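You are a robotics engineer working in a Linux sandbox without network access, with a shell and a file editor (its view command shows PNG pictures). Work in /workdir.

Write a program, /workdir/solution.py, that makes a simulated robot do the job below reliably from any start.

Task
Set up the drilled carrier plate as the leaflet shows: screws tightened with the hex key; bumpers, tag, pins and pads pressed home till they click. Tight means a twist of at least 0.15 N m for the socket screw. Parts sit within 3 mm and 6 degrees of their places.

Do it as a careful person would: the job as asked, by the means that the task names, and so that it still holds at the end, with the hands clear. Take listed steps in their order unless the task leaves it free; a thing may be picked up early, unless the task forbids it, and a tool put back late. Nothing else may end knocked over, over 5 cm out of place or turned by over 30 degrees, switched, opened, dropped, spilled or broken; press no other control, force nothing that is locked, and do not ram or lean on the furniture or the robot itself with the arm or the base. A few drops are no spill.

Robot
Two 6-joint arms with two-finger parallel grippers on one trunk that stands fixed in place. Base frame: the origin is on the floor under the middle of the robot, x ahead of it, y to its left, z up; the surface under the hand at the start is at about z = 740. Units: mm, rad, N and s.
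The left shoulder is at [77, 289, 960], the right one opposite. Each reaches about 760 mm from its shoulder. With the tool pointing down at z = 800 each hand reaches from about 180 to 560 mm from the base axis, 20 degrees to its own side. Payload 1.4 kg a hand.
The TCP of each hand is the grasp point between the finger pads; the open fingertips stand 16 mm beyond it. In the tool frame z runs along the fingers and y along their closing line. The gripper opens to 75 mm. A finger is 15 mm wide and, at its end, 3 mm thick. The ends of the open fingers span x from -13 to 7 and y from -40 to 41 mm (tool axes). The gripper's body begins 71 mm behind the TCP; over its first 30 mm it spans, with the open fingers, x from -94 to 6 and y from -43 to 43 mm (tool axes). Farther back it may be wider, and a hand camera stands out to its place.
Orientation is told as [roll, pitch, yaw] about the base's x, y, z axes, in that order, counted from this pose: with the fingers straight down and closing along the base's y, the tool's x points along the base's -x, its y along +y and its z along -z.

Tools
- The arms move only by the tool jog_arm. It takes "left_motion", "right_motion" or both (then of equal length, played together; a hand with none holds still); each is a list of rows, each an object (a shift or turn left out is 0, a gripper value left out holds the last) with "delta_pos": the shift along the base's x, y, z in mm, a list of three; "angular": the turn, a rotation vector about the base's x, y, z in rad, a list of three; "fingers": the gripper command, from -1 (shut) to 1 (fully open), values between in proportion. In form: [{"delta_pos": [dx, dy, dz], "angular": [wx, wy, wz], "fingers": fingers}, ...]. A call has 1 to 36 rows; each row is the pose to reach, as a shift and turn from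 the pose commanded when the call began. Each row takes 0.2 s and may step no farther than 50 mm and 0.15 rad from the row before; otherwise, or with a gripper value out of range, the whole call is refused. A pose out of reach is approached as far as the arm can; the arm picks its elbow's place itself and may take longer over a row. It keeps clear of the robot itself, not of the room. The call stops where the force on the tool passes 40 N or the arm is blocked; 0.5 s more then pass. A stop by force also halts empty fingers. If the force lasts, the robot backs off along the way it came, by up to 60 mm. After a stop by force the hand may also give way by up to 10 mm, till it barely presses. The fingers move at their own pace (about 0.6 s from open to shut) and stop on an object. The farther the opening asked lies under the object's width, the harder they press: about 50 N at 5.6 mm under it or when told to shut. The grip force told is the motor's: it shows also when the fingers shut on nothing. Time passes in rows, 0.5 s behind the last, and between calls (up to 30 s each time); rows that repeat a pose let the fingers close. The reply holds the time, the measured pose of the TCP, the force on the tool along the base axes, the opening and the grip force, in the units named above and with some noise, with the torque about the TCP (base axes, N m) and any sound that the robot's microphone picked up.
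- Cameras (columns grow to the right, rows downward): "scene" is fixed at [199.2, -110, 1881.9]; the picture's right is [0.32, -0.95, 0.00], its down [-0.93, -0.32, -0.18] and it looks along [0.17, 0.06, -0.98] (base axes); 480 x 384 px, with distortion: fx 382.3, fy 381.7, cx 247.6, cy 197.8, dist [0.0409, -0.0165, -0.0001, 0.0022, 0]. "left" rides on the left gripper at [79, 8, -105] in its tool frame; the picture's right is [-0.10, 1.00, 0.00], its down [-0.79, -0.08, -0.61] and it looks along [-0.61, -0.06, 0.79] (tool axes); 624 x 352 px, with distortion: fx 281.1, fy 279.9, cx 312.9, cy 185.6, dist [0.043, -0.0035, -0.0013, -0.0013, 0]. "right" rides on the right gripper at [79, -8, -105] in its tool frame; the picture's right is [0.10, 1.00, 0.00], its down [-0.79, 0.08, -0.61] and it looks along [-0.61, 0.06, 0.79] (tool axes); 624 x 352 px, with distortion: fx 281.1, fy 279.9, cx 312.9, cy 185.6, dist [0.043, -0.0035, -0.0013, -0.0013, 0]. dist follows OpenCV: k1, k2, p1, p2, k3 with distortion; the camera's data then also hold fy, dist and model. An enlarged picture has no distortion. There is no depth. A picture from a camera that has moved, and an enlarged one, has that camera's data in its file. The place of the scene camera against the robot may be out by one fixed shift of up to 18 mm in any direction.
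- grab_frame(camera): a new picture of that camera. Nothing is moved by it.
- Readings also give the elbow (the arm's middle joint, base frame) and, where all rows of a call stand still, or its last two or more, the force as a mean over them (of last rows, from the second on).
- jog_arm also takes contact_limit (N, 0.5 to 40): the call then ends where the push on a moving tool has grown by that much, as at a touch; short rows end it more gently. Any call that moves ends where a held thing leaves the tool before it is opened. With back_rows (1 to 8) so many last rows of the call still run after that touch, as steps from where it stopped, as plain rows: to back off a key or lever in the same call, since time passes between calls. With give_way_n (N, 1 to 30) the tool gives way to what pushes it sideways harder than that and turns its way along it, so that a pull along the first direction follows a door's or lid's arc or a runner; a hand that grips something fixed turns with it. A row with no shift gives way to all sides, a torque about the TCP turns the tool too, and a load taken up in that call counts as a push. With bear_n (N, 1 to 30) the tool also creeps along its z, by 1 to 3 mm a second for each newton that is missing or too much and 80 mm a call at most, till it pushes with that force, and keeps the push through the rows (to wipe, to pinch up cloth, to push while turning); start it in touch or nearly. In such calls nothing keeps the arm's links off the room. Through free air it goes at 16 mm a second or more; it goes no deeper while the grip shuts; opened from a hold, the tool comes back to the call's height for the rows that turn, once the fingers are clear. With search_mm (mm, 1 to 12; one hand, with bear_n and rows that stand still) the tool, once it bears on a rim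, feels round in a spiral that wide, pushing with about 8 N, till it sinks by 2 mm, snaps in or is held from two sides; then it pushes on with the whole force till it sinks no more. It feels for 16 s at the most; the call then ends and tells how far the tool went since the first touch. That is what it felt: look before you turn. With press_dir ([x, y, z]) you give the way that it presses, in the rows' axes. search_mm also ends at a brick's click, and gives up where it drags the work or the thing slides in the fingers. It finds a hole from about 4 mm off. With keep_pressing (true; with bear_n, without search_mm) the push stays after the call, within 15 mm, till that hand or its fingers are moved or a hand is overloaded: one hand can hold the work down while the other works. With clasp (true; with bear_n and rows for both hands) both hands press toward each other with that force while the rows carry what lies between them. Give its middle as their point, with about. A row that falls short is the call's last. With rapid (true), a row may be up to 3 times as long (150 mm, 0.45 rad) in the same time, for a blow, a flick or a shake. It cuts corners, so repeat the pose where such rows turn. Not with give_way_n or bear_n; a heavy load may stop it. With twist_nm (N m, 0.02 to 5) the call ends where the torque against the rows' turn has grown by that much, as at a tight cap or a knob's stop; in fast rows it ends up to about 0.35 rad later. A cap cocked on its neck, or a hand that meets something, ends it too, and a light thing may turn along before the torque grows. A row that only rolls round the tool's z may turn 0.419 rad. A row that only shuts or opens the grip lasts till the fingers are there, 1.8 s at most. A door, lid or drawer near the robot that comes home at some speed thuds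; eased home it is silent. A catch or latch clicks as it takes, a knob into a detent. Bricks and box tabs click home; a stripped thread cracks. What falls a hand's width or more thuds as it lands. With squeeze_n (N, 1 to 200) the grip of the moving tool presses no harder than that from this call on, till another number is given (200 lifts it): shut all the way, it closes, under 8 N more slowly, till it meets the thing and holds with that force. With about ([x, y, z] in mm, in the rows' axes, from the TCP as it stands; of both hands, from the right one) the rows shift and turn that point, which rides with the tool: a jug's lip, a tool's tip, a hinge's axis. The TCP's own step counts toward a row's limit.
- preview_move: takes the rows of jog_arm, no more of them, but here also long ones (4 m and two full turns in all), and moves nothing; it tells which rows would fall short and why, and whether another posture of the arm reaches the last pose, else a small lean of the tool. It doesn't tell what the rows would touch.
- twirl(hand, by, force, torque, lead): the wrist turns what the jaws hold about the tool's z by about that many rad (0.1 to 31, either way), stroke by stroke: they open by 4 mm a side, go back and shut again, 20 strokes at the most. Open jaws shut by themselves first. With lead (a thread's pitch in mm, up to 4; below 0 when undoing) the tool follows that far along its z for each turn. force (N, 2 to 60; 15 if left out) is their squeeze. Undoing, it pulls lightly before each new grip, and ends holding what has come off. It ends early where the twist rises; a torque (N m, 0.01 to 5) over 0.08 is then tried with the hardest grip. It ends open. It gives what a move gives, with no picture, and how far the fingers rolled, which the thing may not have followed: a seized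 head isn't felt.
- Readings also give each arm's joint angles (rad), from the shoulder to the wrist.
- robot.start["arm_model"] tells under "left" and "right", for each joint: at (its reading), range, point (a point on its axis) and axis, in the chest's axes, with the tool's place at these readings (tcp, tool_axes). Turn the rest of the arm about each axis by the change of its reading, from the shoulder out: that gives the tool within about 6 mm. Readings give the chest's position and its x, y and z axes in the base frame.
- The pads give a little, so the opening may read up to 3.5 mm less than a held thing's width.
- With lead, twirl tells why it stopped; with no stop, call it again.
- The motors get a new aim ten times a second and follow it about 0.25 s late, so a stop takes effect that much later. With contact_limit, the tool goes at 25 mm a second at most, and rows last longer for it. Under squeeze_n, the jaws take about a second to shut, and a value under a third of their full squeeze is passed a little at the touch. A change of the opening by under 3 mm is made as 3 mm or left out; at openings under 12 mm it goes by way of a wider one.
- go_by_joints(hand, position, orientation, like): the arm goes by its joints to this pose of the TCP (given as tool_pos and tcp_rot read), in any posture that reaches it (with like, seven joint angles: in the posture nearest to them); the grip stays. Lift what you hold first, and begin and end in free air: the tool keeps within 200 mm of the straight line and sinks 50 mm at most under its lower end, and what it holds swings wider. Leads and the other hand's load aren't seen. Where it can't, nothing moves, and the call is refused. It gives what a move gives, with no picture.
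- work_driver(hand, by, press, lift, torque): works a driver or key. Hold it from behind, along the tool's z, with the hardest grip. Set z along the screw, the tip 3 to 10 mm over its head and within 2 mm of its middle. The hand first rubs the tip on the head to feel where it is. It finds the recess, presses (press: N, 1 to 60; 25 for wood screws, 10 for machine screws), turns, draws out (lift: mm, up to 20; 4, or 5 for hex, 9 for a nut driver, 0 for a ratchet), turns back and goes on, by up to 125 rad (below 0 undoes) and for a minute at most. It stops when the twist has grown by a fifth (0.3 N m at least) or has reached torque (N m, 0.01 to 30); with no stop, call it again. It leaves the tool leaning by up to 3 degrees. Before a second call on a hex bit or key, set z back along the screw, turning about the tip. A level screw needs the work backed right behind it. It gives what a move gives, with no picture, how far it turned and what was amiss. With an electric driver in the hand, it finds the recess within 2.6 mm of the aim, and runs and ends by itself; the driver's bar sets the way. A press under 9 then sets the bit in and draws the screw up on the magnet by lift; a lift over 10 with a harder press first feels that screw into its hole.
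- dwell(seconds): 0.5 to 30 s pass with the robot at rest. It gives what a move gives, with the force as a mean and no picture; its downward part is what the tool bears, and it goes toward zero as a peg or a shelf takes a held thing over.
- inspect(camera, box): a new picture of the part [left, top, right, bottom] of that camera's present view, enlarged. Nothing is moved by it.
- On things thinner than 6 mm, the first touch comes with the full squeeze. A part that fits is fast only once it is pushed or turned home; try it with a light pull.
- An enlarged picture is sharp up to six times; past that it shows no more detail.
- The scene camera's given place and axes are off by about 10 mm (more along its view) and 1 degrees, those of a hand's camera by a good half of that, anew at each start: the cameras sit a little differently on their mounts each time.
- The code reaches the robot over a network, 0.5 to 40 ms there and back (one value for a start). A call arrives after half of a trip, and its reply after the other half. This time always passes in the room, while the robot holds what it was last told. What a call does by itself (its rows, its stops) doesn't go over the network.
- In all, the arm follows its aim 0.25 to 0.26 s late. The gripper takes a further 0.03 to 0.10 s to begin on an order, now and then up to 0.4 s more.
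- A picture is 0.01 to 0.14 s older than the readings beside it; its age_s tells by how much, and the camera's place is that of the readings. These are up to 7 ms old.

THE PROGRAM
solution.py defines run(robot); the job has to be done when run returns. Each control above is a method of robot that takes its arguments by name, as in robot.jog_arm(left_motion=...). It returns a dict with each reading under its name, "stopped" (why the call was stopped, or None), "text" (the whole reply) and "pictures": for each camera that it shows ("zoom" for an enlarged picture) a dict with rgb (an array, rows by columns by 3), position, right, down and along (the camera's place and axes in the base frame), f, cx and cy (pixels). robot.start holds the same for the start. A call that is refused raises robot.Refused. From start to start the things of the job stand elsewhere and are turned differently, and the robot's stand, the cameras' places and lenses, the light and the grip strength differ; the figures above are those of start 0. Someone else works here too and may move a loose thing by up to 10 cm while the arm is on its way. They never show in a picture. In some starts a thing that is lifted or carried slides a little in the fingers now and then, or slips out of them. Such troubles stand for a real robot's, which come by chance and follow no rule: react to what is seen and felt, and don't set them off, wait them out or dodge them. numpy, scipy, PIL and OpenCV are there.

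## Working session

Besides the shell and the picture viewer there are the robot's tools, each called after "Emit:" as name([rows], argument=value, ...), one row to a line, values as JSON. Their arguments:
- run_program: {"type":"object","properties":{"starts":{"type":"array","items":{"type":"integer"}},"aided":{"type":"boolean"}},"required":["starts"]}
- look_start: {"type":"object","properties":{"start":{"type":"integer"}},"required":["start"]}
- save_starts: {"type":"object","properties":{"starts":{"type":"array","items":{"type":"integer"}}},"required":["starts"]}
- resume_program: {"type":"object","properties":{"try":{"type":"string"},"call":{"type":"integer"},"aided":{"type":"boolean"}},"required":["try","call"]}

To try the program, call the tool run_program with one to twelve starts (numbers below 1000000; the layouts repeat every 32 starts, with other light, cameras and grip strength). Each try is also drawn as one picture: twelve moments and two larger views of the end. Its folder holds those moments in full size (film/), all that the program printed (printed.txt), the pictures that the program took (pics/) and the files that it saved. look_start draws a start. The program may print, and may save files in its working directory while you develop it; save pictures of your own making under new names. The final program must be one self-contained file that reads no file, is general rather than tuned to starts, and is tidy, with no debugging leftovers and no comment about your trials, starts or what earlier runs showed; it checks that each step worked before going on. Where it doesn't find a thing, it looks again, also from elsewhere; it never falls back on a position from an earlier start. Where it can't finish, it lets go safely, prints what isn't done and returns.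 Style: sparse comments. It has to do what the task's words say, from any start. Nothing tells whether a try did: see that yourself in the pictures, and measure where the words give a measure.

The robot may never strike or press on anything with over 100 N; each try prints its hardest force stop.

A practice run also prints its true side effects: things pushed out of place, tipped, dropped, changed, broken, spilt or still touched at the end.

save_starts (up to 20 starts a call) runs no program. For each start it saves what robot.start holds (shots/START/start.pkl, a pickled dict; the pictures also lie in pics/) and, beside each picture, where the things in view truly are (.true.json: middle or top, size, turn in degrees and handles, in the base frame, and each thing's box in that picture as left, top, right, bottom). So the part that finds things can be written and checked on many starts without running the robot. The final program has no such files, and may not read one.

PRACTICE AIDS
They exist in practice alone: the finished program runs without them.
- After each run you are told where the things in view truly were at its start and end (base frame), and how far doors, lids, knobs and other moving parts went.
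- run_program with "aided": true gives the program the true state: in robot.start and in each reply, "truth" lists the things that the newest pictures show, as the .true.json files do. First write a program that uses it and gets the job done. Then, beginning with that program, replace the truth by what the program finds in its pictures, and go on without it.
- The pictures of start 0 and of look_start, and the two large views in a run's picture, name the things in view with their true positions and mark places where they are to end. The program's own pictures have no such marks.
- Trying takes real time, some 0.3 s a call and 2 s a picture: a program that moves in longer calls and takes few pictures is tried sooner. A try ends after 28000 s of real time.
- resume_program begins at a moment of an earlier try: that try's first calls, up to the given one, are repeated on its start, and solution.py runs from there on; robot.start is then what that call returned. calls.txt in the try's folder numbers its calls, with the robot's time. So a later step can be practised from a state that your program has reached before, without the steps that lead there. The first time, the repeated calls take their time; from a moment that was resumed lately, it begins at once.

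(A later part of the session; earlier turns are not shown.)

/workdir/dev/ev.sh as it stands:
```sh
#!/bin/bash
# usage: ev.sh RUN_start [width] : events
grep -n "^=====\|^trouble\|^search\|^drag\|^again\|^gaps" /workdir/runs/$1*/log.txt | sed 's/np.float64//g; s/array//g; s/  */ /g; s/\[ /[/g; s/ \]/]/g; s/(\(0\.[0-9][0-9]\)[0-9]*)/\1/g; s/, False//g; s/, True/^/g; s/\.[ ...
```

```bash
cd /workdir/dev; cat ../src/j_fit.py; bash lg.sh 032_start214 252 530 130 | head -150
```

```text
# ---------------------------------------------------------------- fitting the parts

CLICKING = (BUMPER, TAG, THIN_PIN, THICK_PIN, PAD)


class Astray(Trouble):
    """The plate or the key block is not where it was thought to be."""


class Balked(Trouble):
    """A part does not go in as it is held."""


class Fitter(Handler):
    plate_measured = False

    def align(self, arm, seat, views, doubt, hidden=()):
        """Correct the arm's pose by what the views show around this seat."""
        spot, others = apply(seat.pose, (0, 0, seat.entry)), self.world.blockers(arm.held, *seat.below())

        def fit_within(doubt):
            return fit(seat.landmarks, seat.root, [(view, view.pose) for view in views], [doubt] * 3 + [0.004 * doubt] * 3, shift(spot),
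                       lambda view: [b for b in others(view) if b[1] is not seat.root] + [(shape, view.tool @ M, 0.8) for shape, M in hidden])

        found = fit_within(doubt)
        if found.score < 0.5:
            found = max(found, fit_within(2.5 * doubt), key=lambda found: found.score)
        note('plate', found.score, found.count, untwist(shift(-spot) @ found.pose @ inv(seat.root) @ shift(spot)) * (1, 1, 1, 57, 57, 57))
        if found.score > 0.35:
            arm.local = seat.root @ inv(found.pose) @ arm.local
            for view in views:
                arm.place(view)
        return found.score > 0.35

    def sight(self, arm, seat, doubt):
        """Measure the held part, and the things around its seat, from where the hand is."""
        thing, spot = arm.held, apply(seat.pose, (0, 0, seat.entry))
        if arm.has_lost():
            raise Trouble(f'the {thing.kind.name} slipped out')
        foot = apply(arm.pose() @ arm.grip, thing.kind.cloud[thing.kind.cloud[:, 2] < 42])
        views = [arm.look(), arm.look(np.vstack([widened(foot, 6), spot + box(-16, 16, -16, 16, -6, 0)]))]
        self.fit_held(arm, views if thing.kind.height > 42 else views[1:], 0.5 * doubt, self.world.blockers(thing)(views[0])[1:])
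        if thing.kind is KEY:
            self.find_tip(arm, views[1], *((min(doubt, 2), 0.3) if seat.under else (2, 0)))
        good = self.align(arm, seat, views, doubt, [(thing.shape, arm.grip)])
        note('view', views[0], 'wide', 'plate', self.world.plate)
        return good

    def offset(self, arm, seat):
        return apply(inv(seat.pose) @ arm.pose(), arm.grip[:3, 3])

    def push(self, arm, seat, tool, force):
        """Press the held part down with this force; returns its height over the seat."""
        try:
            arm.bear(self.aim(arm, seat.pose, tool, max(self.offset(arm, seat)[2], 0)), -force * EZ, arm.grip[:3, 3])
        except Stopped as stop:
            if not re.search('blocked|fell short', str(stop)):
                raise
        note('push', force, self.offset(arm, seat), np.degrees((inv(seat.pose) @ arm.pose() @ arm.grip)[:2, 2]), 'F', np.array(self.link.reply[arm.name + '_wrist_force']), arm.width())
        return self.offset(arm, seat)[2]

    def get_bearings(self, arm, seat):
        """Find the seat from above it. A correction beyond the arm's usual error means that the plate has moved."""
        if not (self.sight(arm, seat, 2.0) or self.sight(arm, seat, 3.0)):
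            raise Astray(f'{seat.name} is not seen')
        correction = untwist(shift(-seat.pose[:3, 3]) @ arm.local @ shift(seat.pose[:3, 3]))
        note('bearings', correction * (1, 1, 1, 57, 57, 57))
        measured, self.plate_measured = self.plate_measured, False
        if seat.root is self.world.plate and not measured and (norm(correction[:2]) > 9 or abs(correction[5]) > 0.025):
            raise Astray('the plate has moved')

    def check_reach(self, arm, room, seat, tool):
        deepest = self.aim(arm, seat.pose, tool, seat.entry - 4)
        if arm.slack(deepest) < 0.03 or room.lack(deepest[None], hand_cloud(arm, arm.span))[0] > 1:
            raise Trouble(f'the {seat.kind.name} has turned in the fingers')

    def touch_down(self, arm, room, seat, tool, nudge):
        """Lower the held part, by sight, onto the mouth of its seat."""
        self.check_reach(arm, room, seat, tool)
        arm.line(shift(nudge) @ self.aim(arm, seat.pose, tool, seat.entry + 3.5), step=8)
        self.sight(arm, seat, 1.0)
        self.check_reach(arm, room, seat, tool)
        note('hover', self.offset(arm, seat), nudge)
        hover = shift(nudge) @ self.aim(arm, seat.pose, tool, seat.entry + 3.5)
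        arm.settle(hover, 0.8, arm.grip[:3, 3], 3)
        note('settled', self.offset(arm, seat))
        arm.line(shift(0, 0, -6) @ hover, step=3, learn=0)
        note('touch', self.offset(arm, seat))

    def sinks(self, arm, seat, tool):
        """Push the part into the mouth; it gets a firm push only once it is seen to be on its way."""
        for force in (2, 4, 7, 11, 16, 20, 8):
            if force == 20 and self.offset(arm, seat)[2] > seat.entry - 3:
                return False
            if force == 11:
                self.sight(arm, seat, 1.0)
                x, y, z = self.offset(arm, seat)
                note('seen', x, y, z)
                if z > seat.entry - (0.4 if np.hypot(x, y) < 0.6 else 1.5):
                    return False
            if self.push(arm, seat, tool, force) < seat.started or 'snap' in self.link.heard:
                return norm(self.offset(arm, seat)[:2]) < 7
        return False

    def enter(self, arm, seat, tool):
        """Bring the held part over its seat and get it well started there, feeling round the place if need be."""
        room, nudges, again = Room(self.world, arm.held), [(0, 0)], False
        self.travel(arm, self.aim(arm, seat.pose, tool, seat.entry + 14))
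        self.get_bearings(arm, seat)
        self.link.heard, ray = '', frame(rz(heading(-tool[:3, 0])))
        for attempt in range(8):
            nudge = apply(ray, (*nudges[0], 0))
            self.touch_down(arm, room, seat, tool, nudge)
            if self.sinks(arm, seat, tool):
                return
            miss = seat.pose[:3, :3] @ self.offset(arm, seat) - nudge
            if not attempt:
                ahead = 2 * np.sign(seat.entry - miss[2])
                nudges += [(ahead, 0), (-ahead, 0), (0, 1.8), (0, -1.8), (2 * ahead, 0), (-2 * ahead, 0), (0, 0)]
            again = norm(miss[:2]) > 1.3 and not again
            nudges = nudges if again else nudges[1:]
            self.push(arm, seat, tool, 0)
            arm.line(self.aim(arm, seat.pose, tool, seat.entry + 9), step=8)
        raise Balked(f'the {seat.kind.name} does not go in at {seat.name}')

    def press(self, arm, seat, tool):
        """Push the started part home, till it clicks if it is of that sort, and leave it there."""
        seat.thing, height = arm.held, 99
        with contextlib.suppress(Stopped):
            for force in (8, 12, 16, 20, 24, 30) if seat.kind in CLICKING else (3, 6, 12):
                if 'snap' in self.link.heard or height < (-7 if seat.kind in CLICKING else 1):
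                    break
                height = self.push(arm, seat, tool, force)
        height = self.offset(arm, seat)[2]
        note('pressed', force, self.link.heard, self.offset(arm, seat))
        seat.clicked |= 'snap' in self.link.heard
        seat.thing.pose, seat.thing.home = seat.pose @ shift(0, 0, height * (height > 1.5 and not seat.clicked)), True
        with contextlib.suppress(Stopped):
            self.push(arm, seat, tool, 0)
        self.let_go(arm)
        self.rise(arm)

    def seen_height(self, arm, seat):
        """Look how far the part stands above its seat."""
        thing = seat.thing
        views = [arm.look(), arm.look(around(thing, thing.pose, 12))]
        self.align(arm, seat, views, 1.0)
        found = max((fit(thing.shape, pose, [(views[1], views[1].pose)], [0.4, 0.4, 2.5, 0.02, 0.02, 1e-3], shift(thing.middle()),
                         self.world.blockers(thing), colour=thing.kind.colour)
                     for pose in (seat.pose, seat.pose @ shift(0, 0, 0.7 * seat.entry))), key=lambda found: found.score)
        fill, height = colour_fill(self.world, views[1], thing, found.pose), apply(inv(seat.pose), found.pose[:3, 3])[2]
        note('view', views[1], 'seated', thing.kind.name, found.pose)
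        note('seated', found.score, found.count, fill, untwist(inv(seat.pose) @ found.pose) * (1, 1, 1, 57, 57, 57))
        if (found.score < 0.3 or fill < -0.1) and not seat.clicked:
            seat.thing = None
            raise Gone(thing)
        return height if found.score >= 0.3 else 0

    def confirm(self, seat, arm=None):
        """Check that the part is home; if it is not, take it by a better hold and press again."""
        thing = seat.thing
        for attempt in range(4):
            if arm:
                height = self.seen_height(arm, seat)
                thing.pose = seat.pose @ shift(0, 0, height * (height > 1))
                if height < 2 if seat.clicked else height < 1.2 and (seat.kind not in CLICKING or attempt > 2):
                    thing.pose, seat.done = seat.pose, True
                    return
            legs = pickups(self.arms, Room(self.world, thing), thing.kind, shift(0, 0, -2.5) @ seat.pose)
            if not legs or attempt == 3:
                break
            leg = min(legs, key=lambda leg: leg.cost + 8 * angle(leg.take[:3, 2], -EZ) ** 2 - 0.3 * attempt * leg.take[2, 3])
            arm, leg.take = leg.arm, thing.pose @ inv(seat.pose) @ shift(0, 0, 2.5) @ leg.take
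            note('again', arm.name, np.degrees(angle(leg.take[:3, 2], -EZ)))
            self.take_hold(thing, leg)
            self.link.heard = ''
            self.press(arm, seat, leg.take)
        raise Trouble(f'the {seat.kind.name} at {seat.name} is not home')
===== left screw [('left', False, 13, 23)] lean 60.0 8.56 t 304.4
[v20 examine]
examine screw 0.45 0.83 89 [1.56 0.98 -0.54] [56.78 3.19]
[v21 examine]
examine screw 0.44 0.86 89 [0.44 -0.15 0.02] [56.78 3.15]
down [-0.4 -0.9 -0.08]
miss [-0.19 -0.76 0.18 -0.15 0.16 0.29]
closed 11.7 13 57.2 [0.75 0.66 -0.12 0.25 -0.12 0.07]
slid 0.53 66 0.69 75
held screw 0.53 66 [-0.52 -0.22 0.45 0.16 -0.33 -0.2]
[v22 held]
slid 0.43 58 0.49 65
held screw 0.43 58 [-0.06 -0.04 0.59 -0.02 -1.08 0.04]
[v23 held]
plate 0.56 931 [-0.58 1.28 0.59 0.38 -0.55 0.24]
[v24 wide]
bearings [0.4 -1.41 -0.59 -0.38 0.55 -0.24]
slid 0.44 56 0.61 57
held screw 0.44 56 [0.18 -0.08 0.32 0.01 -0.56 0.]
[v25 held]
plate 0.52 851 [0.2 -1.47 -0.3 -0.21 0.23 -0.12]
[v26 wide]
hover [-0.16 1.56 20.5] [0. 0. 0.]
settled [-0.09 -0.4 21.16]
touch [1.84 0.49 17.82]
push 2 [1.68 -0.38 17.72] [-0.36 -0.] F [0.6 0.9 2.4] 11.7
push 4 [1.97 -0.71 17.97] [-0.04 -0.26] F [0.5 -0.1 4.7] 11.7
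push 7 [1.71 -0.32 18.23] [-0.51 -0.06] F [1.7 -0.5 7.5] 11.7
slid 0.46 44 0.66 51
held screw 0.46 44 [0.02 0.03 0.22 -0.01 -0.3 0.01]
[v27 held]
plate 0.55 843 [1.15 -0.53 0.4 -0.01 -0.09 -0.18]
[v28 wide]
seen 0.8 0.21 17.61
push 0 [4.63 -1.85 20.88] [-0.63 0.39] F [0.3 0.1 -1.7] 11.7
slid 0.43 57 0.6 58
held screw 0.43 57 [-0.08 0.01 0.22 -0.02 -0.64 0.02]
[v29 held]
plate 0.53 923 [-0.82 0.63 -0.42 -0.02 0.05 0.14]
[v30 wide]
hover [-1.84 -0.35 20.97] [-2. -0.01 0.]
settled [-1.84 -0.35 20.97]
touch [1.03 -0.95 17.44]
push 2 [1.09 -1.57 17.81] [-0.47 0.25] F [-1. -0.4 1.9] 11.7
push 4 [1.59 -1.78 17.87] [-0.38 0.19] F [0.1 -0.7 3.5] 11.7
push 7 [1.63 -1.64 18.34] [-0.01 -0.17] F [0.4 -1. 5.5] 11.7
slid 0.49 50 0.63 52
held screw 0.49 50 [-0.6 -0. -0.03 -0. -1. 0.]
[v31 held]
plate 0.55 917 [0.84 0.02 0.98 -0.04 -0.1 0.]
[v32 wide]
seen 1.59 -1.63 18.08
push 0 [0.17 -1.97 18.22] [-0.06 0.14] F [0.3 -0.8 -1.7] 11.7
slid 0.46 58 0.58 56
held screw 0.46 58 [0.07 -0. 0.23 -0.02 -0.22 0.03]
[v33 held]
plate 0.55 918 [-1.14 0.09 -0.62 0.1 -0.03 -0.08]
[v34 wide]
hover [-1.48 0.56 21.55] [-2. -0.01 0.]
settled [-1.95 -0.77 21.22]
touch [-0.56 -1. 17.63]
push 2 [0.52 -0.49 17.7] [-0.22 0.01] F [-1. -0.1 2.7] 11.7
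push 4 [0.84 -0.6 17.9] [-0.08 -0.04] F [-0.4 -1.6 4.6] 11.7
push 7 [0.83 -0.61 17.94] [-0.19 0.06] F [-0.6 0.3 8.4] 11.7
slid 0.52 48 0.62 44
held screw 0.52 48 [-0.15 0.02 0.18 0. -0.52 -0.01]
[v35 held]
plate 0.53 933 [1.1 -0.03 0.55 0.08 0. -0.05]
[v36 wide]
seen 0.47 -0.68 17.88
push 0 [1.15 0.39 17.68] [-0.23 0.05] F [-0.8 -0.2 -1.3] 11.7
slid 0.53 54 0.6 59
held screw 0.53 54 [-0.43 0.04 0.14 -0.01 -1.37 0.01]
[v37 held]
plate 0.57 908 [-0.74 -0.02 -0.91 0.04 0.01 -0.]
[v38 wide]
hover [4.48 -0.19 22.79] [2. 0.01 0.]
settled [2.59 -0.62 22.42]
touch [5.37 -1.43 18.3]
push 2 [1.62 -1.21 18.38] [0.01 0.04] F [1.1 0. 2.2] 11.7
push 4 [1.81 -1.43 18.51] [-0.1 0.23] F [-0.4 0.5 4.6] 11.7
push 7 [1.96 -1.32 18.79] [-0.47 0.28] F [1.6 0. 6.2] 11.7
slid 0.54 55 0.54 53
held screw 0.54 55 [-0.11 0.02 0.1 -0.01 -0.3 0.]
[v39 held]
plate 0.54 934 [0.42 -0.53 0.66 -0.16 -0.02 -0.04]
[v40 wide]
seen 1.71 -0.73 18.32
push 0 [2.68 -1.57 20.18] [-0.29 0.17] F [-0.2 -1.5 -1.2] 11.7
slid 0.53 58 0.55 60
held screw 0.53 58 [0. 0. 0.18 0.01 -0.28 -0.01]
[v41 held]
plate 0.58 936 [-0.49 0.36 -0.64 0.12 0.03 0.16]
[v42 wide]
hover [0.73 0.36 23.72] [-0.01 1.8 0.]
settled [2.66 2. 22.74]
touch [2.79 1.58 18.31]
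push 2 [2.55 0.06 18.39] [-0.62 -0.1] F [1.1 0. 1.1] 11.7
push 4 [2.69 -0.09 18.63] [-0.48 -0.12] F [0.2 -0.2 4.] 11.7
push 7 [2.8 -0.01 18.64] [-0.73 -0.03] F [1.2 -1.8 7.3] 11.7
held screw 0.58 52 [-0.17 -0.01 0.09 0.01 -0.39 -0.01]
[v43 held]
plate 0.55 914 [0.49 -0.57 0.53 -0.02 -0.05 -0.21]
[v44 wide]
seen 2.6 0.61 18.34
push 0 [-0.61 0.4 18.12] [-0.04 -0.02] F [-0.1 -0.1 -1.3] 11.7
slid 0.56 62 0.55 62
held screw 0.56 62 [0.15 0.01 0.23 -0. -0. 0.]
[v45 held]
plate 0.56 948 [-0.11 1.12 -0.42 0.01 0.06 0.25]
[v46 wide]
hover [-0.08 0.49 20.13] [-0.01 1.8 0.]
settled [-0.6 2.21 20.92]
touch [1.72 1.38 17.92]
push 2 [1.96 0.42 18.14] [-0.45 0.08] F [0.1 0.8 2.6] 11.7
push 4 [2.19 0.27 18.05] [-0.31 -0.06] F [-0.6 -0.7 5.5] 11.7
push 7 [1.97 -0.27 18.4] [-0.31 -0.09] F [1.5 0.6 7.4] 11.7
held screw 0.59 48 [-0.03 -0. 0.25 0. -0.71 -0.01]
[v47 held]
plate 0.56 910 [-0.05 -1.38 0.65 0.01 -0.07 -0.32]
[v48 wide]
seen 2.61 1.22 17.95
push 0 [-0.09 -0.19 19.7] [-0.11 0.04] F [0.5 0.4 -1.4] 11.7
slid 0.57 64 0.57 61
held screw 0.57 64 [-0.01 0.02 0.07 0. 0.11 -0.01]
[v49 held]
plate 0.58 974 [-0.32 1.14 -0.69 0.05 0.02 0.23]
[v50 wide]
hover [0.35 -2.16 21.99] [0.01 -1.8 0.]
settled [0.35 -2.16 21.99]
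touch [2.54 -2.96 18.07]
push 2 [1.88 -2.96 18.13] [-0.39 0.28] F [0.7 -0.7 1.2] 11.7
push 4 [2.2 -3.04 18.23] [-0.49 0.25] F [-0.3 0.5 4.5] 11.7
push 7 [2.17 -3.47 18.52] [-0.48 0.36] F [0.9 -1. 6.5] 11.7
slid 0.54 54 0.57 59
held screw 0.54 54 [-0.16 -0.01 0. 0.01 -0.12 -0.]
[v51 held]
plate 0.56 983 [0.74 -0.31 0.48 -0.07 -0.03 -0.06]
[v52 wide]
seen 1.61 -2.93 18.16
push 0 [0.65 -0.71 18.26] [-0.06 -0.13] F [-0.1 -0.1 -0.8] 11.7
slid 0.54 61 0.57 62
held screw 0.54 61 [0.06 0.02 0.12 0.01 0.09 -0.01]
[v53 held]
plate 0.59 956 [-1.09 0.57 -0.63 0.07 0.07 0.08]
[v54 wide]
hover [2.66 -2.64 23.95] [0.01 -1.8 0.]
settled [-0.75 -0.28 19.96]
touch [1.89 -2.66 18.11]
push 2 [2.27 -2.13 18.23] [-0.71 0.44] F [-0.4 -0.1 3.5] 11.7
```

```bash
cd /workdir/dev; for r in ../runs/03[012]_start*; do n=$(basename $r); grep -h "^===== .* screw\|^trouble the screw" $r/log.txt | sed "s/np.float64//g; s/, False//g; s/, True/^/g; s/ t [0-9.]*//; s/===== //; s/screw //" | tr -d "'" | tr '\n' '|' | sed "s/^/$n /" | cut -c1-260; echo; done
```

```text
030_start129 left [(left, 13, 52)] lean 30.0 4.02|right [(right, 13, 38)] lean 45.0 5.76|

030_start131 left [(left, 13, 38)] lean 45.0 5.06|right [(right, 13, 52)] lean 30.0 4.0|

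030_start133 right [(left, 13, 38)] lean 45.0 5.83|left [(left, 13, 37), (right^, 7.8, 54), (left^, 13, 80)] lean 0.0 12.55|

030_start135 right [(left, 7.8, 7), (right^, 13, 51)] lean 15.0 10.1|right [(right^, 13, 81)] lean 30.0 6.95|right [] lean 23.9 0.41|left [(left, 7.8, 17), (right^, 13, 82)] lean 60.0 18.74|trouble the has turned in the fingers|left [(left^, 7.8, 44), (right^,

030_start137 right [(left, 7.8, 7), (right^, 13, 51)] lean 15.0 7.48|right [(left, 7.8, 30), (right^, 13, 83)] lean 0.0 6.84|left [(left, 13, 38)] lean 45.0 5.9|

030_start138 right [(left, 7.8, 7), (right^, 13, 39)] lean 0.0 6.34|right [(right^, 13, 39)] lean 0.0 4.59|rough [(left, 33, 5)] lean 0 101.79|left [(right, 7.8, 7), (left^, 13, 65)] lean 0.0 8.0|

030_start139 right [(left, 7.8, 7), (right^, 13, 81)] lean 30.0 8.34|left [(left, 7.8, 7), (right^, 13, 89)] lean 50.0 12.99|

030_start143 right [(left, 7.8, 7), (right^, 13, 75)] lean 15.0 6.76|left [(left, 7.8, 22), (right^, 13, 42)] lean 50.0 13.43|

030_start144 right [(left, 13, 38)] lean 45.0 5.17|left [(left, 7.8, 7), (right^, 13, 89)] lean 50.0 13.73|

030_start148 right [(left, 7.8, 9), (right^, 13, 51)] lean 15.0 8.39|left [(left, 13, 17), (right^, 7.8, 45), (left^, 13, 80)] lean 0.0 13.4|

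030_start152 left [(left, 13, 28)] lean 55.0 7.11|trouble the does not go in at left|right [(left, 13, 38)] lean 45.0 5.67|left [(left, 13, 38)] lean 45.0 6.71|

030_start154 right [(left, 7.8, 22), (right^, 13, 51)] lean 15.0 7.8|left [(left, 13, 38)] lean 45.0 6.27|

031_start160 right [(left, 7.8, 8), (right^, 13, 39)] lean 0.0 7.04|left [(right, 7.8, 25), (left^, 13, 55)] lean 0.0 8.06|

031_start162 left [(left, 13, 38)] lean 45.0 5.33|right [(left, 7.8, 7), (right^, 13, 39)] lean 0.0 7.93|

031_start166 right [(right, 13, 38)] lean 45.0 5.88|left [(left, 7.8, 17), (right^, 13, 56)] lean 38.0 13.21|

031_start168 right [(left, 13, 38)] lean 45.0 6.0|trouble the is not where it was|right [(left, 13, 38)] lean 45.0 6.0|left [(left, 13, 7), (right^, 7.8, 45), (left^, 13, 80)] lean 0.0 11.53|

031_start172 left [(left, 13, 33)] lean 50.0 6.91|trouble the does not go in at left|right [(right, 13, 38)] lean 45.0 4.49|left [(left, 7.8, 23), (right^, 13, 48)] lean 30.0 7.73|

031_start173 left [(left, 13, 38)] lean 45.0 5.46|right [(left, 7.8, 17), (right^, 13, 39)] lean 0.0 9.65|

031_start177 right [(right, 13, 38)] lean 45.0 4.87|left [(left, 7.8, 37), (right^, 13, 46)] lean 38.0 12.94|trouble the has turned in the fingers|left [(left^, 7.8, 59), (right^, 13, 61)] lean 45.0 12.73|

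031_start178 left [(left, 13, 8), (right^, 7.8, 45), (left^, 13, 80)] lean 0.0 11.7|right [(left, 13, 38)] lean 45.0 6.05|

031_start179 right [(left, 13, 38)] lean 45.0 5.92|left [(left, 7.8, 8), (right^, 13, 62)] lean 45.0 12.96|

031_start182 left [(left, 13, 23)] lean 60.0 8.56|left [] lean 60.21 6.26|trouble the does not go in at left|right [(right, 13, 38)] lean 45.0 4.49|left [(left, 7.8, 22), (right^, 13, 43)] lean 45.0 10.41|

031_start183 right [(left, 7.8, 8), (right^, 13, 27)] lean 15.0 7.22|left [(left, 7.8, 8), (right^, 13, 56)] lean 38.0 10.7|

031_start185 right [(left, 7.8, 7), (right^, 13, 39)] lean 0.0 6.21|left [(left, 7.8, 7), (right^, 13, 77)] lean 38.0 9.24|

032_start192 right [(left, 7.8, 8), (right^, 13, 39)] lean 0.0 7.02|left [(right, 7.8, 25), (left^, 13, 55)] lean 0.0 8.08|

032_start196 right [(left, 7.8, 7), (right^, 13, 39)] lean 0.0 6.54|rough [(left, 33, 0)] lean 0 101.24|left [(left, 13, 38)] lean 45.0 5.58|

032_start201 right [(left, 7.8, 9), (right^, 13, 51)] lean 15.0 7.5|left [(left, 13, 38)] lean 45.0 5.91|

032_start206 left [(left, 13, 38)] lean 45.0 6.13|trouble the does not go in at left|left [(left, 13, 38)] lean 45.0 4.71|left [] lean 36.93 1.46|rough [(left, 33, 52)] lean 0 102.75|right [(right, 13, 43)] lean 45.0 5.78|

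032_start213 left [(left, 13, 14)] lean 15.0 1.48|right [(right, 13, 51)] lean 30.0 4.23|

032_start214 left [(left, 13, 23)] lean 60.0 8.56|trouble the does not go in at left|right [(right, 13, 38)] lean 45.0 4.49|left [(left, 7.8, 22), (right^, 13, 43)] lean 45.0 10.41|

032_start217 right [(left, 7.8, 8), (right^, 13, 39)] lean 0.0 6.48|left [(left, 7.8, 7), (right^, 13, 77)] lean 38.0 9.24|

032_start219 right [(left, 7.8, 7), (right^, 13, 39)] lean 0.0 6.39|left [(left, 7.8, 22), (right^, 13, 42)] lean 50.0 11.41|

032_start220 right [(right, 13, 38)] lean 45.0 4.72|left [(left, 13, 33)] lean 50.0 7.2|trouble the is not where it was|left [(right, 7.8, 23), (left^, 13, 71)] lean 30.0 8.05|

032_start221 right [(left, 7.8, 8), (right^, 13, 39)] lean 0.0 6.62|right [(left, 7.8, 8), (right^, 13, 39)] lean 0.0 7.69|left [(left, 7.8, 7), (right^, 13, 81)] lean 30.0 8.23|

032_start222 right [(left, 7.8, 7), (right^, 13, 27)] lean 15.0 6.33|left [(right, 7.8, 7), (left^, 13, 65)] lean 0.0 6.72|

032_start223 right [(left, 7.8, 10), (right^, 13, 39)] lean 0.0 6.2|left [(left, 13, 51)] lean 30.0 3.79|
```

```bash
cd /workdir/dev; ./ev.sh 032_start192 190 | grep -A8 -B3 trouble | head -40; grep -n "STOPTEXT" ../runs/032_start*/log.txt | grep -v "arm was blocked" | cut -c1-200; grep -h "stopped in" ../runs/032_start*/log.txt | grep -v "blocked" | sed 's/.*stopped in/stopped in/' | sort | uniq -c | sort -rn | head
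```

```text
712:gaps [6.5 5.79 5.24 4.6 3.92 3.26 2.61 1.82 1.25 0.58 0.16]
954:===== tag tag [(left, 28, 0)] lean 0.0 0.98 t 892.5
1030:===== corner 4 bumper [(right, 28, 0)] lean 0.0 0.33 t 929.4
1036:trouble the bumper is not where it was
1046:search [411.56 -368.48 758.] [] [(bumper, ([390, -283.3 , 757.01]), 0.94)]
1047:===== corner 4 bumper [(right, 28, 0)] lean 0.0 0.08 t 954.9
1069:===== corner 4 bumper [] lean 0.73 0.0 t 969.1
1116:===== corner 3 bumper [(left, 28, 0)] lean 0.0 0.08 t 986.9
1186:===== corner 2 bumper [(right, 28, 0)] lean 0.0 0.3 t 1022.6
1206:===== corner 2 bumper [] lean 1.24 0.29 t 1038.6
1265:trouble stopped in row 4 (right hand): the force on the tool passed its limit at 40 N (the readings are from after the stop); the commanded pose is now the measured one
1282:search [525.82 -95.61 778.] [] [(pad, ([603, -62, 746.77]), 0.91), (pad, ([499.8 , -151, 746.76]), 0.90), (bumper, ([501, -206, 749.03]), 0.92), (bumper, ([574, -221, 749.02]), 0.88)]
1283:===== corner 2 bumper [] lean 0.41 0.28 t 1085.8
1331:again right 0.0
1363:===== corner 1 bumper [(right, 28, 15), (left, 28, 0)] lean 0.0 2.54 t 1137.2
1454:===== thin thin pin [(left, 20, 0)] lean 0.0 0.14 t 1201.1
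1521:===== thick thick pin [(left, 24, 0), (right^, 24, 51)] lean 15.0 4.42 t 1241.2
1615:===== E gold post [(left, 20, 15)] lean 15.0 0.29 t 1303.2
1676:===== D gold post [(left, 20, 15)] lean 15.0 0.29 t 1338.9
../runs/032_start192/log.txt:1242:STOPTEXT t: 1053.6
../runs/032_start192/log.txt:2077:STOPTEXT t: 1564.6
../runs/032_start196/log.txt:1353:STOPTEXT t: 1169.1
../runs/032_start196/log.txt:1379:STOPTEXT t: 1172.9
../runs/032_start201/log.txt:1245:STOPTEXT t: 1082.4
../runs/032_start201/log.txt:1271:STOPTEXT t: 1086.2
../runs/032_start206/log.txt:1755:STOPTEXT t: 1434.6
../runs/032_start206/log.txt:1781:STOPTEXT t: 1438.6
../runs/032_start206/log.txt:1881:STOPTEXT t: 1482.8
../runs/032_start206/log.txt:1907:STOPTEXT t: 1487.0
../runs/032_start206/log.txt:2607:STOPTEXT t: 1900.5
../runs/032_start206/log.txt:2633:STOPTEXT t: 1904.7
../runs/032_start213/log.txt:1291:STOPTEXT t: 1133.6
../runs/032_start214/log.txt:1643:STOPTEXT t: 1339.4
../runs/032_start214/log.txt:1740:STOPTEXT t: 1384.0
../runs/032_start214/log.txt:1768:STOPTEXT t: 1388.6
../runs/032_start214/log.txt:1794:STOPTEXT t: 1392.4
../runs/032_start214/log.txt:1820:STOPTEXT t: 1396.7
../runs/032_start217/log.txt:604:STOPTEXT t: 648.5
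../runs/032_start217/log.txt:2285:STOPTEXT t: 1704.6
../runs/032_start217/log.txt:2311:STOPTEXT t: 1708.4
../runs/032_start220/log.txt:1382:STOPTEXT t: 1217.5
../runs/032_start220/log.txt:1408:STOPTEXT t: 1221.3
../runs/032_start221/log.txt:231:STOPTEXT t: 260.4
../runs/032_start221/log.txt:744:STOPTEXT t: 786.9
../runs/032_start221/log.txt:1598:STOPTEXT t: 1304.7
../runs/032_start222/log.txt:629:STOPTEXT t: 651.1
../runs/032_start222/log.txt:1679:STOPTEXT t: 1347.5
../runs/032_start222/log.txt:1705:STOPTEXT t: 1351.3
../runs/032_start223/log.txt:2009:STOPTEXT t: 1536.2
../runs/032_start223/log.txt:2035:STOPTEXT t: 1540.0
      6 stopped in row 5 (left hand): the held thing left the tool; the commanded pose is now the measured one
      3 stopped in row 6 (left hand): the held thing left the tool; the commanded pose is now the measured one
      3 stopped in row 4 (right hand): the force on the tool passed its limit at 40 N (the readings are from after the stop); the commanded pose is now the measured one
      3 stopped in row 1 (right hand): the held thing left the tool; the commanded pose is now the measured one
      2 stopped in row 3 (right hand): the held thing left the tool; the commanded pose is now the measured one
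```

```bash
cd /workdir; cat src/i_hands.py
```

```text
# ---------------------------------------------------------------- picking up, passing on and setting down

SQUEEZE = {BUMPER: 25, PAD: 25}


class Gone(Trouble):
    """A thing is not where it was thought to be."""

    def __init__(self, thing):
        super().__init__(f'the {thing.kind.name} is not where it was')
        self.thing = thing


def widened(points, margin):
    return np.vstack([points + margin * e for e in (EX, -EX, EY, -EY)])


def around(thing, pose, margin):
    return widened(apply(pose, thing.kind.corners), margin)


def colour_fill(world, view, thing, pose):
    """From -1 to 1: how much of the thing's outline, where nothing hides it, shows its colour. Upright steel mirrors the bench."""
    kind, eye = thing.kind, view.pose[:3, 3]
    if kind.colour == 'steel' and pose[2, 2] > 0.9:
        return 0.3
    middles, normals = kind.painted.skin
    facing, points = np.maximum(normals @ unit(apply(inv(pose), eye) - kind.shape.middle), 0), apply(pose, middles)
    votes = Evidence(world, [view], kind.colour, []).read(0, points)
    for shape, M, grow in world.blockers(thing)(view):
        votes[shape.hides(apply(inv(M), eye), apply(inv(M), points), grow)] = 0
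    return facing @ votes / (facing @ (votes != 0) + 0.1 * facing.sum())


class Handler(Worker):
    def opening(self, arm, room, tool, width):
        """The widest useful opening for which there is room."""
        for spare in (20, 14):
            if room.lack(tool[None], hand_cloud(arm, min(75, width + spare), stroke=8), 1)[0] <= 0:
                return min(75, width + spare)
        return min(75, width + 9)

    def examine(self, arm, thing, doubt):
        """Measure a resting thing from close by; the arm's own height error is learnt with it."""
        view, spot = arm.look(around(thing, thing.pose, 6 + 2 * doubt)), thing.kind.painted.middle
        old, upright = apply(thing.pose, spot), abs(thing.pose[2, 2]) > 0.98
        leaning = upright and thing.kind is KEY
        turns = [0.04 if leaning else 0.006, 0.006, 1e-3 if thing.kind.round and abs(thing.pose[2, 2]) > 0.999 else 0.03 * doubt]
        found = fit(thing.shape, thing.pose, [(view, view.pose)], [doubt, doubt, 0.5 * doubt, *turns],
                    frame(rz(heading(thing.pose[:3, 0])), old), self.world.blockers(thing), colour=thing.kind.colour)
        fill, middle = colour_fill(self.world, view, thing, found.pose), apply(found.pose, spot)
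        note('view', view, 'examine', thing.kind.name, found.pose)
        note('examine', thing.kind.name, found.score, fill, found.count, middle - old, np.degrees(found.pose[:2, 2]))
        confirmed = doubt < 2 or thing.sure and any(ghost.kind is thing.kind and norm(ghost.middle() - thing.middle()) < 6 for ghost in self.world.ghosts)
        if found.score < (0.17 if confirmed else 0.3) and fill < 0.6 or fill < (-0.35 if confirmed else -0.1):
            raise Gone(thing)
        turn = rotvec(found.pose @ inv(thing.pose)) * (leaning, leaning, 1)
        thing.pose = frame(rot(turn), (*middle[:2], old[2])) @ shift(-old) @ thing.pose
        arm.local, thing.sure = shift(0, 0, old[2] - middle[2]) @ arm.local, True

    def grip(self, arm, thing, leg, tool, opening):
        """Shut the fingers on the thing; the tool pose is the one that was aimed at."""
        arm.fingers(0, SQUEEZE.get(thing.kind, 200))
        miss = untwist(inv(arm.pose()) @ tool)
        note('closed', arm.width(), leg.width, self.link.reply[arm.name + '_finger_force'], miss * (1, 1, 1, 57, 57, 57))
        least, most = (4 - leg.width, 6) if leg.rough else (-7, -0.3) if thing.kind is BUMPER else (-4, 2.5)
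        if not least < arm.width() - leg.width < most:
            arm.fingers(opening)
            return False
        arm.held, arm.span = thing, arm.width() + 2 if leg.rough else leg.width
        arm.grip = twist(miss * (1, 0, 1, 0, 1, 0)) @ (inv(leg.grasp) if leg.rough else inv(tool) @ thing.pose)
        return True

    def let_go(self, arm, spare=8):
        arm.held = None
        arm.fingers(min(75, arm.span + spare))

    def gets_down(self, arm, tool):
        arm.line(tool, step=10)
        note('down', (arm.pose() - tool)[:3, 3])
        return (arm.pose() - tool)[2, 3] < 5

    def take_hold(self, thing, leg):
        """Come down on a resting thing, looking on the way, and grip it; returns the pose just above.
        Fingers that barely span the thing are lined up while they are still clear of it."""
        arm, room, grasp = leg.arm, Room(self.world), inv(thing.pose) @ leg.take
        opening = self.opening(arm, Room(self.world, thing), leg.take, leg.width)
        cloud, snug = hand_cloud(arm, opening), opening - leg.width < 8
        way = perch(arm, room, cloud, leg.take, 0)
        rise = lift = (way[:3][-1] - leg.take)[:3, 3]
        if snug:
            rise = (next((M for M in way[2:] if room.lack(M[None], cloud)[0] < -4), way[-1]) - leg.take)[:3, 3]
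            rise = rise - rise @ leg.take[:3, 1] * leg.take[:3, 1]
        self.travel(arm, way[-1], opening)
        if len(way) > 9:
            arm.follow([arm.solve(M) for M in way[:6:-1]], step=20, rest=2)
        self.world.failed_grasps.append(leg.take)
        self.examine(arm, thing, 3.0)
        arm.line(shift(rise) @ thing.pose @ grasp, step=12)
        for aside in (0, 0, 1.5, -1.5):
            self.examine(arm, thing, 1.2)
            tool = thing.pose @ grasp
            arm.settle(shift(rise) @ tool @ shift(0, aside, 0), 0.4 * (opening - leg.width) - 0.5, (0, 0, 10), 4)
            if all(self.gets_down(arm, shift(part * rise) @ tool @ shift(0, aside, 0)) for part in ((0.55, 0) if snug else (0,))):
                arm.settle(tool, 0.8, (0, 0, 10), 4)
                note('miss', untwist(inv(tool) @ arm.pose()) * (1, 1, 1, 57, 57, 57))
                if leg.width < 14 and thing.kind is SCREW and abs(thing.pose[2, 2]) < 0.5:
                    arm.line(shift(0, 0, -3 if leg.width < 9 else -1.5) @ tool, step=4, learn=0)
                if self.grip(arm, thing, leg, tool, opening):
                    self.world.failed_grasps.pop()
                    return shift(lift) @ tool
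            note('held up', (arm.pose() - tool)[2, 3])
            arm.line(shift(rise) @ tool, step=10)
        raise Gone(thing)

    def pick(self, thing, leg):
        leg.arm.line(self.take_hold(thing, leg), step=10)
        self.check_grip(leg.arm)

    def fit_held(self, arm, views, doubt, others=()):
        """Measure how the thing sits in the fingers; it may have slid or swung in them, and rubber is squashed."""
        thing, view, pivot = arm.held, views[-1], views[-1].tool @ shift(0, 0, 8)
        narrow = min(1, (arm.width() + 1.1) / arm.span) if thing.kind is BUMPER else 1
        middle = shift(apply(arm.grip, thing.shape.middle))
        squash = inv(arm.grip) @ middle @ np.diag([narrow ** -0.2, narrow, 1, 1]) @ inv(middle) @ arm.grip

        def fit_from(pose, doubt):
            sigma = np.array([1, 0.4, 1, 0.008, 0.003 if arm.span > 66 else 0.04, 0.008]) * np.minimum(doubt, (9, 1.5, 9, 1.5, 9, 1.5))
            return fit(thing.kind.painted, pose, [(v, view.pose) for v in views], sigma, pivot,
                       lambda view: [(view.hand, view.tool, 0.8), *others], colour=thing.kind.colour)

        start = view.tool @ arm.grip @ squash
        found = fit_from(start, doubt)
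        for doubtful, convincing, starts in ((0.58, 0.38, [shift(0, 0, -drop) @ start for drop in (0, 6, 12, 18)]),
                                             (0.35, 0.5, [pivot @ frame(ry(a)) @ inv(pivot) @ start for a in np.linspace(-0.9, 0.9, 10)])):
            if found.score < doubtful:
                slid = fit_from(max((fit_from(pose, 3) for pose in starts), key=lambda f: f.score).pose, 1)
                note('slid', found.score, found.count, slid.score, slid.count)
                in_depth = (apply(slid.pose @ inv(found.pose), pivot[:3, 3]) - pivot[:3, 3]) @ unit((pivot - view.pose)[:3, 3])
                if slid.score > max(found.score + min(0.05 + 0.05 * abs(in_depth), 0.2), convincing) and slid.count > 0.6 * found.count:
                    found = slid
        grip = inv(view.tool) @ found.pose @ np.linalg.inv(squash)
        note('held', thing.kind.name, found.score, found.count, untwist(shift(0, 0, -8) @ grip @ inv(arm.grip) @ shift(0, 0, 8)) * (1, 1, 1, 57, 57, 57))
        note('view', view, 'held', thing.kind.name, found.pose)
        if found.score > 0.33:
            arm.grip = twist(untwist(grip))
        return found.score > 0.33

    def find_tip(self, arm, view, doubt, shun_black):
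        """Measure how far the key's tip has swung about the handle."""
        pose = view.tool @ arm.grip
        handle = pose @ shift(KEY.painted.middle)

        def merit(found):
            uv = view.project(apply(inv(view.pose) @ found.pose, np.outer(np.arange(1, 11), EZ)))
            black = COLOURS['black'].take(tones(view.sample(uv[:, None]), view.arm.wood)).mean()
            return found.score * min(1, found.count / 25) - shun_black * black - 0.02 * gap(found.pose, pose)[0] / doubt

        found = max((fit(KEY_TIP, handle @ frame(ry(0.04 * step)) @ inv(handle) @ pose, [(view, view.pose)],
                         [0.01, 0.01, 0.01, 0.012, 0.025, 0.01], handle, colour='bright') for step in range(-int(doubt ** 2), int(doubt ** 2) + 1)), key=merit)
        note('tip', found.score, found.count, merit(found), apply(inv(pose), found.pose[:3, 3]))
        note('view', view, 'tip', 'hex key', found.pose)
        if merit(found) > 0.25:
            arm.grip = inv(view.tool) @ found.pose

    def check_grip(self, arm):
        if arm.has_lost():
            raise Trouble(f'the {arm.held.kind.name} slipped out')
        if not self.fit_held(arm, [arm.look(around(arm.held, arm.pose() @ arm.grip, 8))], 1.5):
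            self.fit_held(arm, [arm.look(around(arm.held, shift(0, 0, -10) @ arm.pose() @ arm.grip, 25))], 2.5)

    def hand_over(self, thing, leg):
        giver, taker, opening = leg.before.arm, leg.arm, min(75, leg.width + 12)
        self.travel(giver, leg.leave)
        self.check_grip(giver)
        thing.pose = giver.pose() @ giver.grip
        spin = inv(thing.pose) @ leg.take @ inv(leg.grasp)
        grasp = frame(rz(np.arctan2(spin[1, 0] - spin[0, 1], spin[0, 0] + spin[1, 1]) * thing.kind.round)) @ leg.grasp
        self.travel(taker, thing.pose @ grasp @ shift(0, 0, -45), opening, alone=False)
        for doubt, back in ((3.0, 18), (1.2, 0)):
            thing.pose = giver.pose() @ giver.grip
            view = taker.look(around(thing, thing.pose, 6 + 2 * doubt))
            found = fit(thing.shape, thing.pose, [(view, view.pose)], [doubt] * 3 + [0.01 * doubt] * 3, shift(thing.middle()),
                        lambda view: [(view.hand, view.tool, 1), (giver.hand(), giver.pose(), 1.5)], colour=thing.kind.colour)
            note('view', view, 'offered', thing.kind.name, found.pose)
            note('offered', found.score, found.count, apply(found.pose, thing.shape.middle) - thing.middle(), 'apart', hand_distance([taker.pose()], hand_cloud(taker, opening), giver))
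            if found.score > 0.3:
                taker.local = thing.pose @ inv(found.pose) @ taker.local
            taker.line(thing.pose @ grasp @ shift(0, 0, -back), step=10)
        thing.pose = giver.pose() @ giver.grip
        taker.settle(thing.pose @ grasp, 0.8, (0, 0, 10), 4)
        note('miss', untwist(inv(thing.pose @ grasp) @ taker.pose()) * (1, 1, 1, 57, 57, 57))
        note('view', taker.look(), 'meeting', thing.kind.name, thing.pose)
        gripped = self.grip(taker, thing, leg, thing.pose @ grasp, opening)
        if gripped:
            self.let_go(giver, 10)
        free = giver if gripped else taker
        free.line(free.pose(free.goal) @ shift(0, 0, -45), step=12)
        self.park(free)
        if not gripped:
            raise Trouble(f'the other hand missed the {thing.kind.name}')
        self.check_grip(taker)

    def aim(self, arm, pose, tool, rise=0.0):
        """The tool pose, turned like the given one, that holds the part so far above the pose."""
        if arm.held.kind.round:
            spin = inv(pose) @ tool @ arm.grip
            pose = pose @ frame(rz(np.arctan2(spin[1, 0] - spin[0, 1], spin[0, 0] + spin[1, 1])))
        return shift(0, 0, rise) @ pose @ inv(arm.grip)

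    def rise(self, arm, height=22):
        start = arm.pose(arm.goal)
        arm.line(perch(arm, Room(self.world, arm.held), hand_cloud(arm, arm.width(), True), start, 3)[:1 + round(height / 10)][-1], step=10)

    def drag(self, thing, arm, tool, move):
        """Slide the thing along with the shut fingertips."""
        start = thing.middle()
        self.travel(arm, shift(0, 0, 20) @ tool, 30)
        self.examine(arm, thing, 3.0)
        tool = shift(thing.middle() - start) @ tool
        arm.fingers(0)
        arm.line(shift(0, 0, 5) @ tool, step=8)
        arm.settle(shift(0, 0, 5) @ tool, 1.0, (0, 0, 16), 4)
        press = 4 if apply(tool, 16 * EZ)[2] > apply(thing.pose, thing.kind.corners)[:, 2].max() else 1
        arm.line(tool, step=5, learn=0, press=press)
        note('drag', thing.kind.name, arm.name, move, np.degrees(angle(tool[:3, 2], -EZ)), (arm.pose() - tool)[:3, 3])
        arm.line(shift(move) @ tool, step=6, learn=0, press=press)
        note('dragged', (arm.pose() - tool)[:3, 3])
        thing.pose = shift((arm.pose() - tool)[:3, 3] * (1, 1, 0)) @ thing.pose
        arm.line(shift(0, 0, 25) @ arm.pose(), step=10, learn=0)

    def set_down(self, arm, pose, tool):
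        thing = arm.held
        self.travel(arm, self.aim(arm, pose, tool, 20))
        self.check_grip(arm)
        pose = self.aim(arm, pose, tool) @ arm.grip
        arm.line(self.aim(arm, pose, tool, -3), step=5, learn=0)
        miss = untwist(inv(shift(pose[:3, 3])) @ arm.pose() @ arm.grip @ inv(frame(pose[:3, :3])))
        thing.pose = frame(rz(miss[5]) @ pose[:3, :3], pose[:3, 3] + miss[:3] * (1, 1, 0))
        self.let_go(arm)
        self.rise(arm)
```

```bash
cd /workdir/dev; sed -n 1186,1335p ../runs/032_start192/log.txt | grep -v "^left_\|^chest\|^right_joint\|^right_elbow" | cut -c1-190 | sed 's/  */ /g' | head -110; sed -n 2070,2103p ../runs/032_start192/log.txt | grep -v "^left_\|^chest\|joint\|elbow" | cut -c1-190
```

```text
===== corner 2 bumper [('right', False, 28, 0)] lean 0.0 0.3 t 1022.6
604 jog_arm 1027.2 w4.0 c129 {'left_motion': 14} 
605 jog_arm 1030.8 w3.1 c129 {'right_motion': 15} 
606 inspect None w0.7 c129 {'camera': 'right', 'box': [236, 84, 401, 177]} 
[v144 examine]
examine bumper 0.89 0.9 112 [ 0.46 -1.48 0.43] [-0.22 0.09]
607 jog_arm 1032.5 w1.4 c129 {'right_motion': 5} 
608 inspect None w0.7 c129 {'camera': 'right', 'box': [238, 103, 399, 194]} 
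[v145 examine]
examine bumper 0.86 0.92 112 [-0.25 0.94 0.08] [-0.2 0.07]
609 jog_arm 1034.1 w1.5 c129 {'right_motion': 5} 
down [0.2 0.18 1.48]
610 jog_arm 1035.0 w0.8 c129 {'right_motion': 2} 
miss [ 0.01 -0.18 0.88 0.15 0.02 0.04]
611 jog_arm 1036.9 w2.6 c129 {'right_motion': 1, 'squeeze_n': 25} 
closed 24.3 28 23.6 [ 0.31 0.3 -2.58 -0.13 -0.03 0.24]
612 jog_arm 1038.6 w3.9 c129 {'right_motion': 6} 
613 inspect None w0.8 c129 {'camera': 'right', 'box': [234, 122, 410, 221]} 
held bumper 0.78 68 [-0.92 0.21 -1. -0.2 1.24 -0.01]
[v146 held]
===== corner 2 bumper [] lean 1.24 0.29 t 1038.6
614 jog_arm 1043.0 w7.8 c130 {'right_motion': 17} 
615 grab_frame None w0.9 c130 {'camera': 'right'} 
616 inspect None w0.7 c130 {'camera': 'right', 'box': [223, 109, 421, 221]} 
held bumper 0.71 67 [-0.07 0.02 0.14 -0.06 -0.55 0.01]
[v147 held]
plate 0.68 99 [-0.66 0.67 -0.79 0.12 -0.46 0.06]
[v148 wide]
bearings [ 0.55 -0.7 0.28 -0.12 0.46 -0.06]
617 jog_arm 1044.2 w2.0 c130 {'right_motion': 2} 
618 grab_frame None w0.7 c130 {'camera': 'right'} 
619 inspect None w0.7 c130 {'camera': 'right', 'box': [236, 122, 412, 222]} 
held bumper 0.73 67 [ 0.02 0. -0.02 -0.01 -0.22 0. ]
[v149 held]
plate 0.73 79 [ 0.3 -0.07 -0.09 0.08 -0.06 -0.12]
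[v150 wide]
hover [-2.92 0.17 14.91] [0. 0. 0.]
620 jog_arm 1045.3 w2.1 c130 {'right_motion': 2} 
621 jog_arm 1046.2 w1.8 c130 {'right_motion': 2} 
622 jog_arm 1047.1 w1.4 c130 {'right_motion': 2} 
settled [-0.2 0.27 17.51]
623 jog_arm 1048.8 w2.2 c130 {'right_motion': 6} 
touch [ 1.48 -0.24 11.89]
624 jog_arm 1049.9 w4.4 c130 {'right_motion': 3} 
push 2 [ 1. -1.28 10.16] [-0.17 0.21] F [ 1.3 -0.8 1.8] 24.3
625 jog_arm 1051.0 w5.0 c130 {'right_motion': 3} 
push 4 [ 1.02 -1.63 9.57] [-0.14 0.32] F [0.1 0.1 3. ] 24.3
626 jog_arm 1052.2 w5.2 c130 {'right_motion': 3} 
push 7 [ 0.63 -2.15 7.71] [-0.13 0.53] F [-0.9 -1.5 4.8] 24.3
627 grab_frame None w0.9 c130 {'camera': 'right'} 
628 inspect None w1.1 c130 {'camera': 'right', 'box': [236, 124, 409, 221]} 
held bumper 0.65 68 [ 0.04 -0.01 -0.04 -0.01 -0.17 0. ]
[v151 held]
plate 0.74 73 [ 0.36 -0.66 0.36 0.04 -0.09 0.05]
[v152 wide]
seen 0.8 -1.16 6.97
STOPTEXT t: 1053.6
right_tool_pos: [517.8, -81.7, 785.4]
right_tcp_rot: [0.007, 0.009, -1.257]
right_wrist_force: [3.5, 0.7, 2.6]
right_torque: [0.01, 0.08, 0.02]
right_grip_width: 26.2
right_finger_force: 28.2
right joints allow a turn about the tool's z of: [0.349, -0.698]
stops so far: 1, the hardest at 40 N
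stopped in row 4 (right hand): the force on the tool passed its limit at 40 N (the readings are from after the stop); the commanded pose is now the measured one
629 jog_arm 1053.6 w10.6 c130 {'right_motion': 5} stops so far: 1, the hardest at 40 N | stopped in row 4 (right hand): the force on the tool passed its limit at 40 N (the readings are from 
trouble stopped in row 4 (right hand): the force on the tool passed its limit at 40 N (the readings are from after the stop); the commanded pose is now the measured one
630 dwell 1054.8 w6.9 c130 {'seconds': 0.7} stops so far: 1, the hardest at 40 N
631 jog_arm 1059.8 w11.7 c131 {'right_motion': 21} 
632 jog_arm 1063.8 w5.6 c131 {'left_motion': 16} 
633 grab_frame None w0.7 c131 {'camera': 'left'} 
634 jog_arm 1068.7 w9.1 c131 {'left_motion': 20} 
635 grab_frame None w0.8 c131 {'camera': 'left'} 
636 jog_arm 1071.7 w4.3 c132 {'left_motion': 11} 
637 grab_frame None w0.7 c132 {'camera': 'left'} 
plate again 0.91 0.03
638 jog_arm 1075.8 w6.2 c133 {'left_motion': 10} 
639 grab_frame None w1.0 c133 {'camera': 'left'} 
640 jog_arm 1079.2 w4.2 c133 {'left_motion': 13} 
641 grab_frame None w1.3 c133 {'camera': 'left'} 
642 jog_arm 1085.8 w10.7 c134 {'left_motion': 29} 
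643 grab_frame None w0.8 c134 {'camera': 'left'} 
doubtful []
search [525.82 -95.61 778. ] [] [('pad', array([603.88, -62.51, 746.77]), np.float64(0.9107476457639875)), ('pad', array([ 499.8 , -151.84, 746.76]), np.float64(0.9051637639256612)), ('bum
===== corner 2 bumper [] lean 0.41 0.28 t 1085.8
644 jog_arm 1091.0 w6.8 c134 {'left_motion': 20} 
645 jog_arm 1095.7 w7.2 c135 {'right_motion': 20} 
646 grab_frame None w0.9 c135 {'camera': 'right'} 
647 inspect None w0.6 c135 {'camera': 'right', 'box': [228, 115, 417, 222]} 
held bumper 0.74 74 [ 0.7 -0.1 -0.91 -0.1 -0.17 0. ]
[v153 held]
plate 0.76 89 [ 0.04 -0.32 -0.17 0.2 -0.64 -0.01]
[v154 wide]
bearings [-0.18 0.28 0.17 -0.2 0.64 0.01]
648 jog_arm 1097.4 w3.3 c135 {'right_motion': 5} 
649 grab_frame None w0.7 c135 {'camera': 'right'} 
650 inspect None w0.6 c135 {'camera': 'right', 'box': [233, 120, 411, 221]} 
held bumper 0.74 74 [ 0.11 -0.02 -0.12 -0.02 -0.03 0. ]
[v155 held]
plate 0.76 75 [-0.07 0.67 -0.04 0.05 -0.09 0.03]
[v156 wide]
hover [-0.98 0.16 16.3 ] [0. 0. 0.]
651 jog_arm 1098.5 w2.2 c135 {'right_motion': 2} 
652 jog_arm 1099.4 w1.7 c135 {'right_motion': 2} 
653 jog_arm 1100.3 w1.8 c135 {'right_motion': 2} 
settled [-0.82 -0.26 15.7 ]
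654 jog_arm 1102.2 w6.3 c135 {'right_motion': 7} 
touch [ 0.25 0.08 11.18]
655 jog_arm 1103.3 w4.9 c135 {'right_motion': 3} 
touch [0.18 0.61 7.17]
1019 jog_arm 1558.6 w5.0 c170 {'right_motion': 5} 
push 2 [-2.21 -1.31  2.17] [0.45 0.53] F [-4.6 -5.5  1.8] 23.0
1020 jog_arm 1560.7 w7.6 c170 {'right_motion': 8} 
push 8 [-0.33  1.18  2.13] [ 0.01 -0.38] F [1.2 0.6 9.1] 23.0
1021 jog_arm 1562.4 w6.4 c170 {'right_motion': 6} 
push 12 [-1.13  0.64  1.76] [ 0.16 -0.39] F [ 0.9 -0.7 12.1] 23.0
STOPTEXT t: 1564.6
right_tool_pos: [496.5, 129.3, 840.7]
right_tcp_rot: [-0.017, -0.684, 0.577]
right_wrist_force: [0.4, 1.0, -1.8]
right_mean force: [0.98, 1.25, 15.08]
right_torque: [0.09, -0.09, 0.03]
right_grip_width: 23.0
right_finger_force: 24.6
heard: snap
stops so far: 2, the hardest at 40 N
stopped in row 6 (right hand): the arm was blocked; the commanded pose is now the measured one
1022 jog_arm 1564.6 w8.5 c170 {'right_motion': 6} heard: snap | stops so far: 2, the hardest at 40 N | stopped in row 6 (right hand): the arm was blocked; the commanded pose is now the measu
push 16 [0.74 1.32 1.19] [-0.24 -0.58] F [ 0.4  1.  -1.8] 23.0
```

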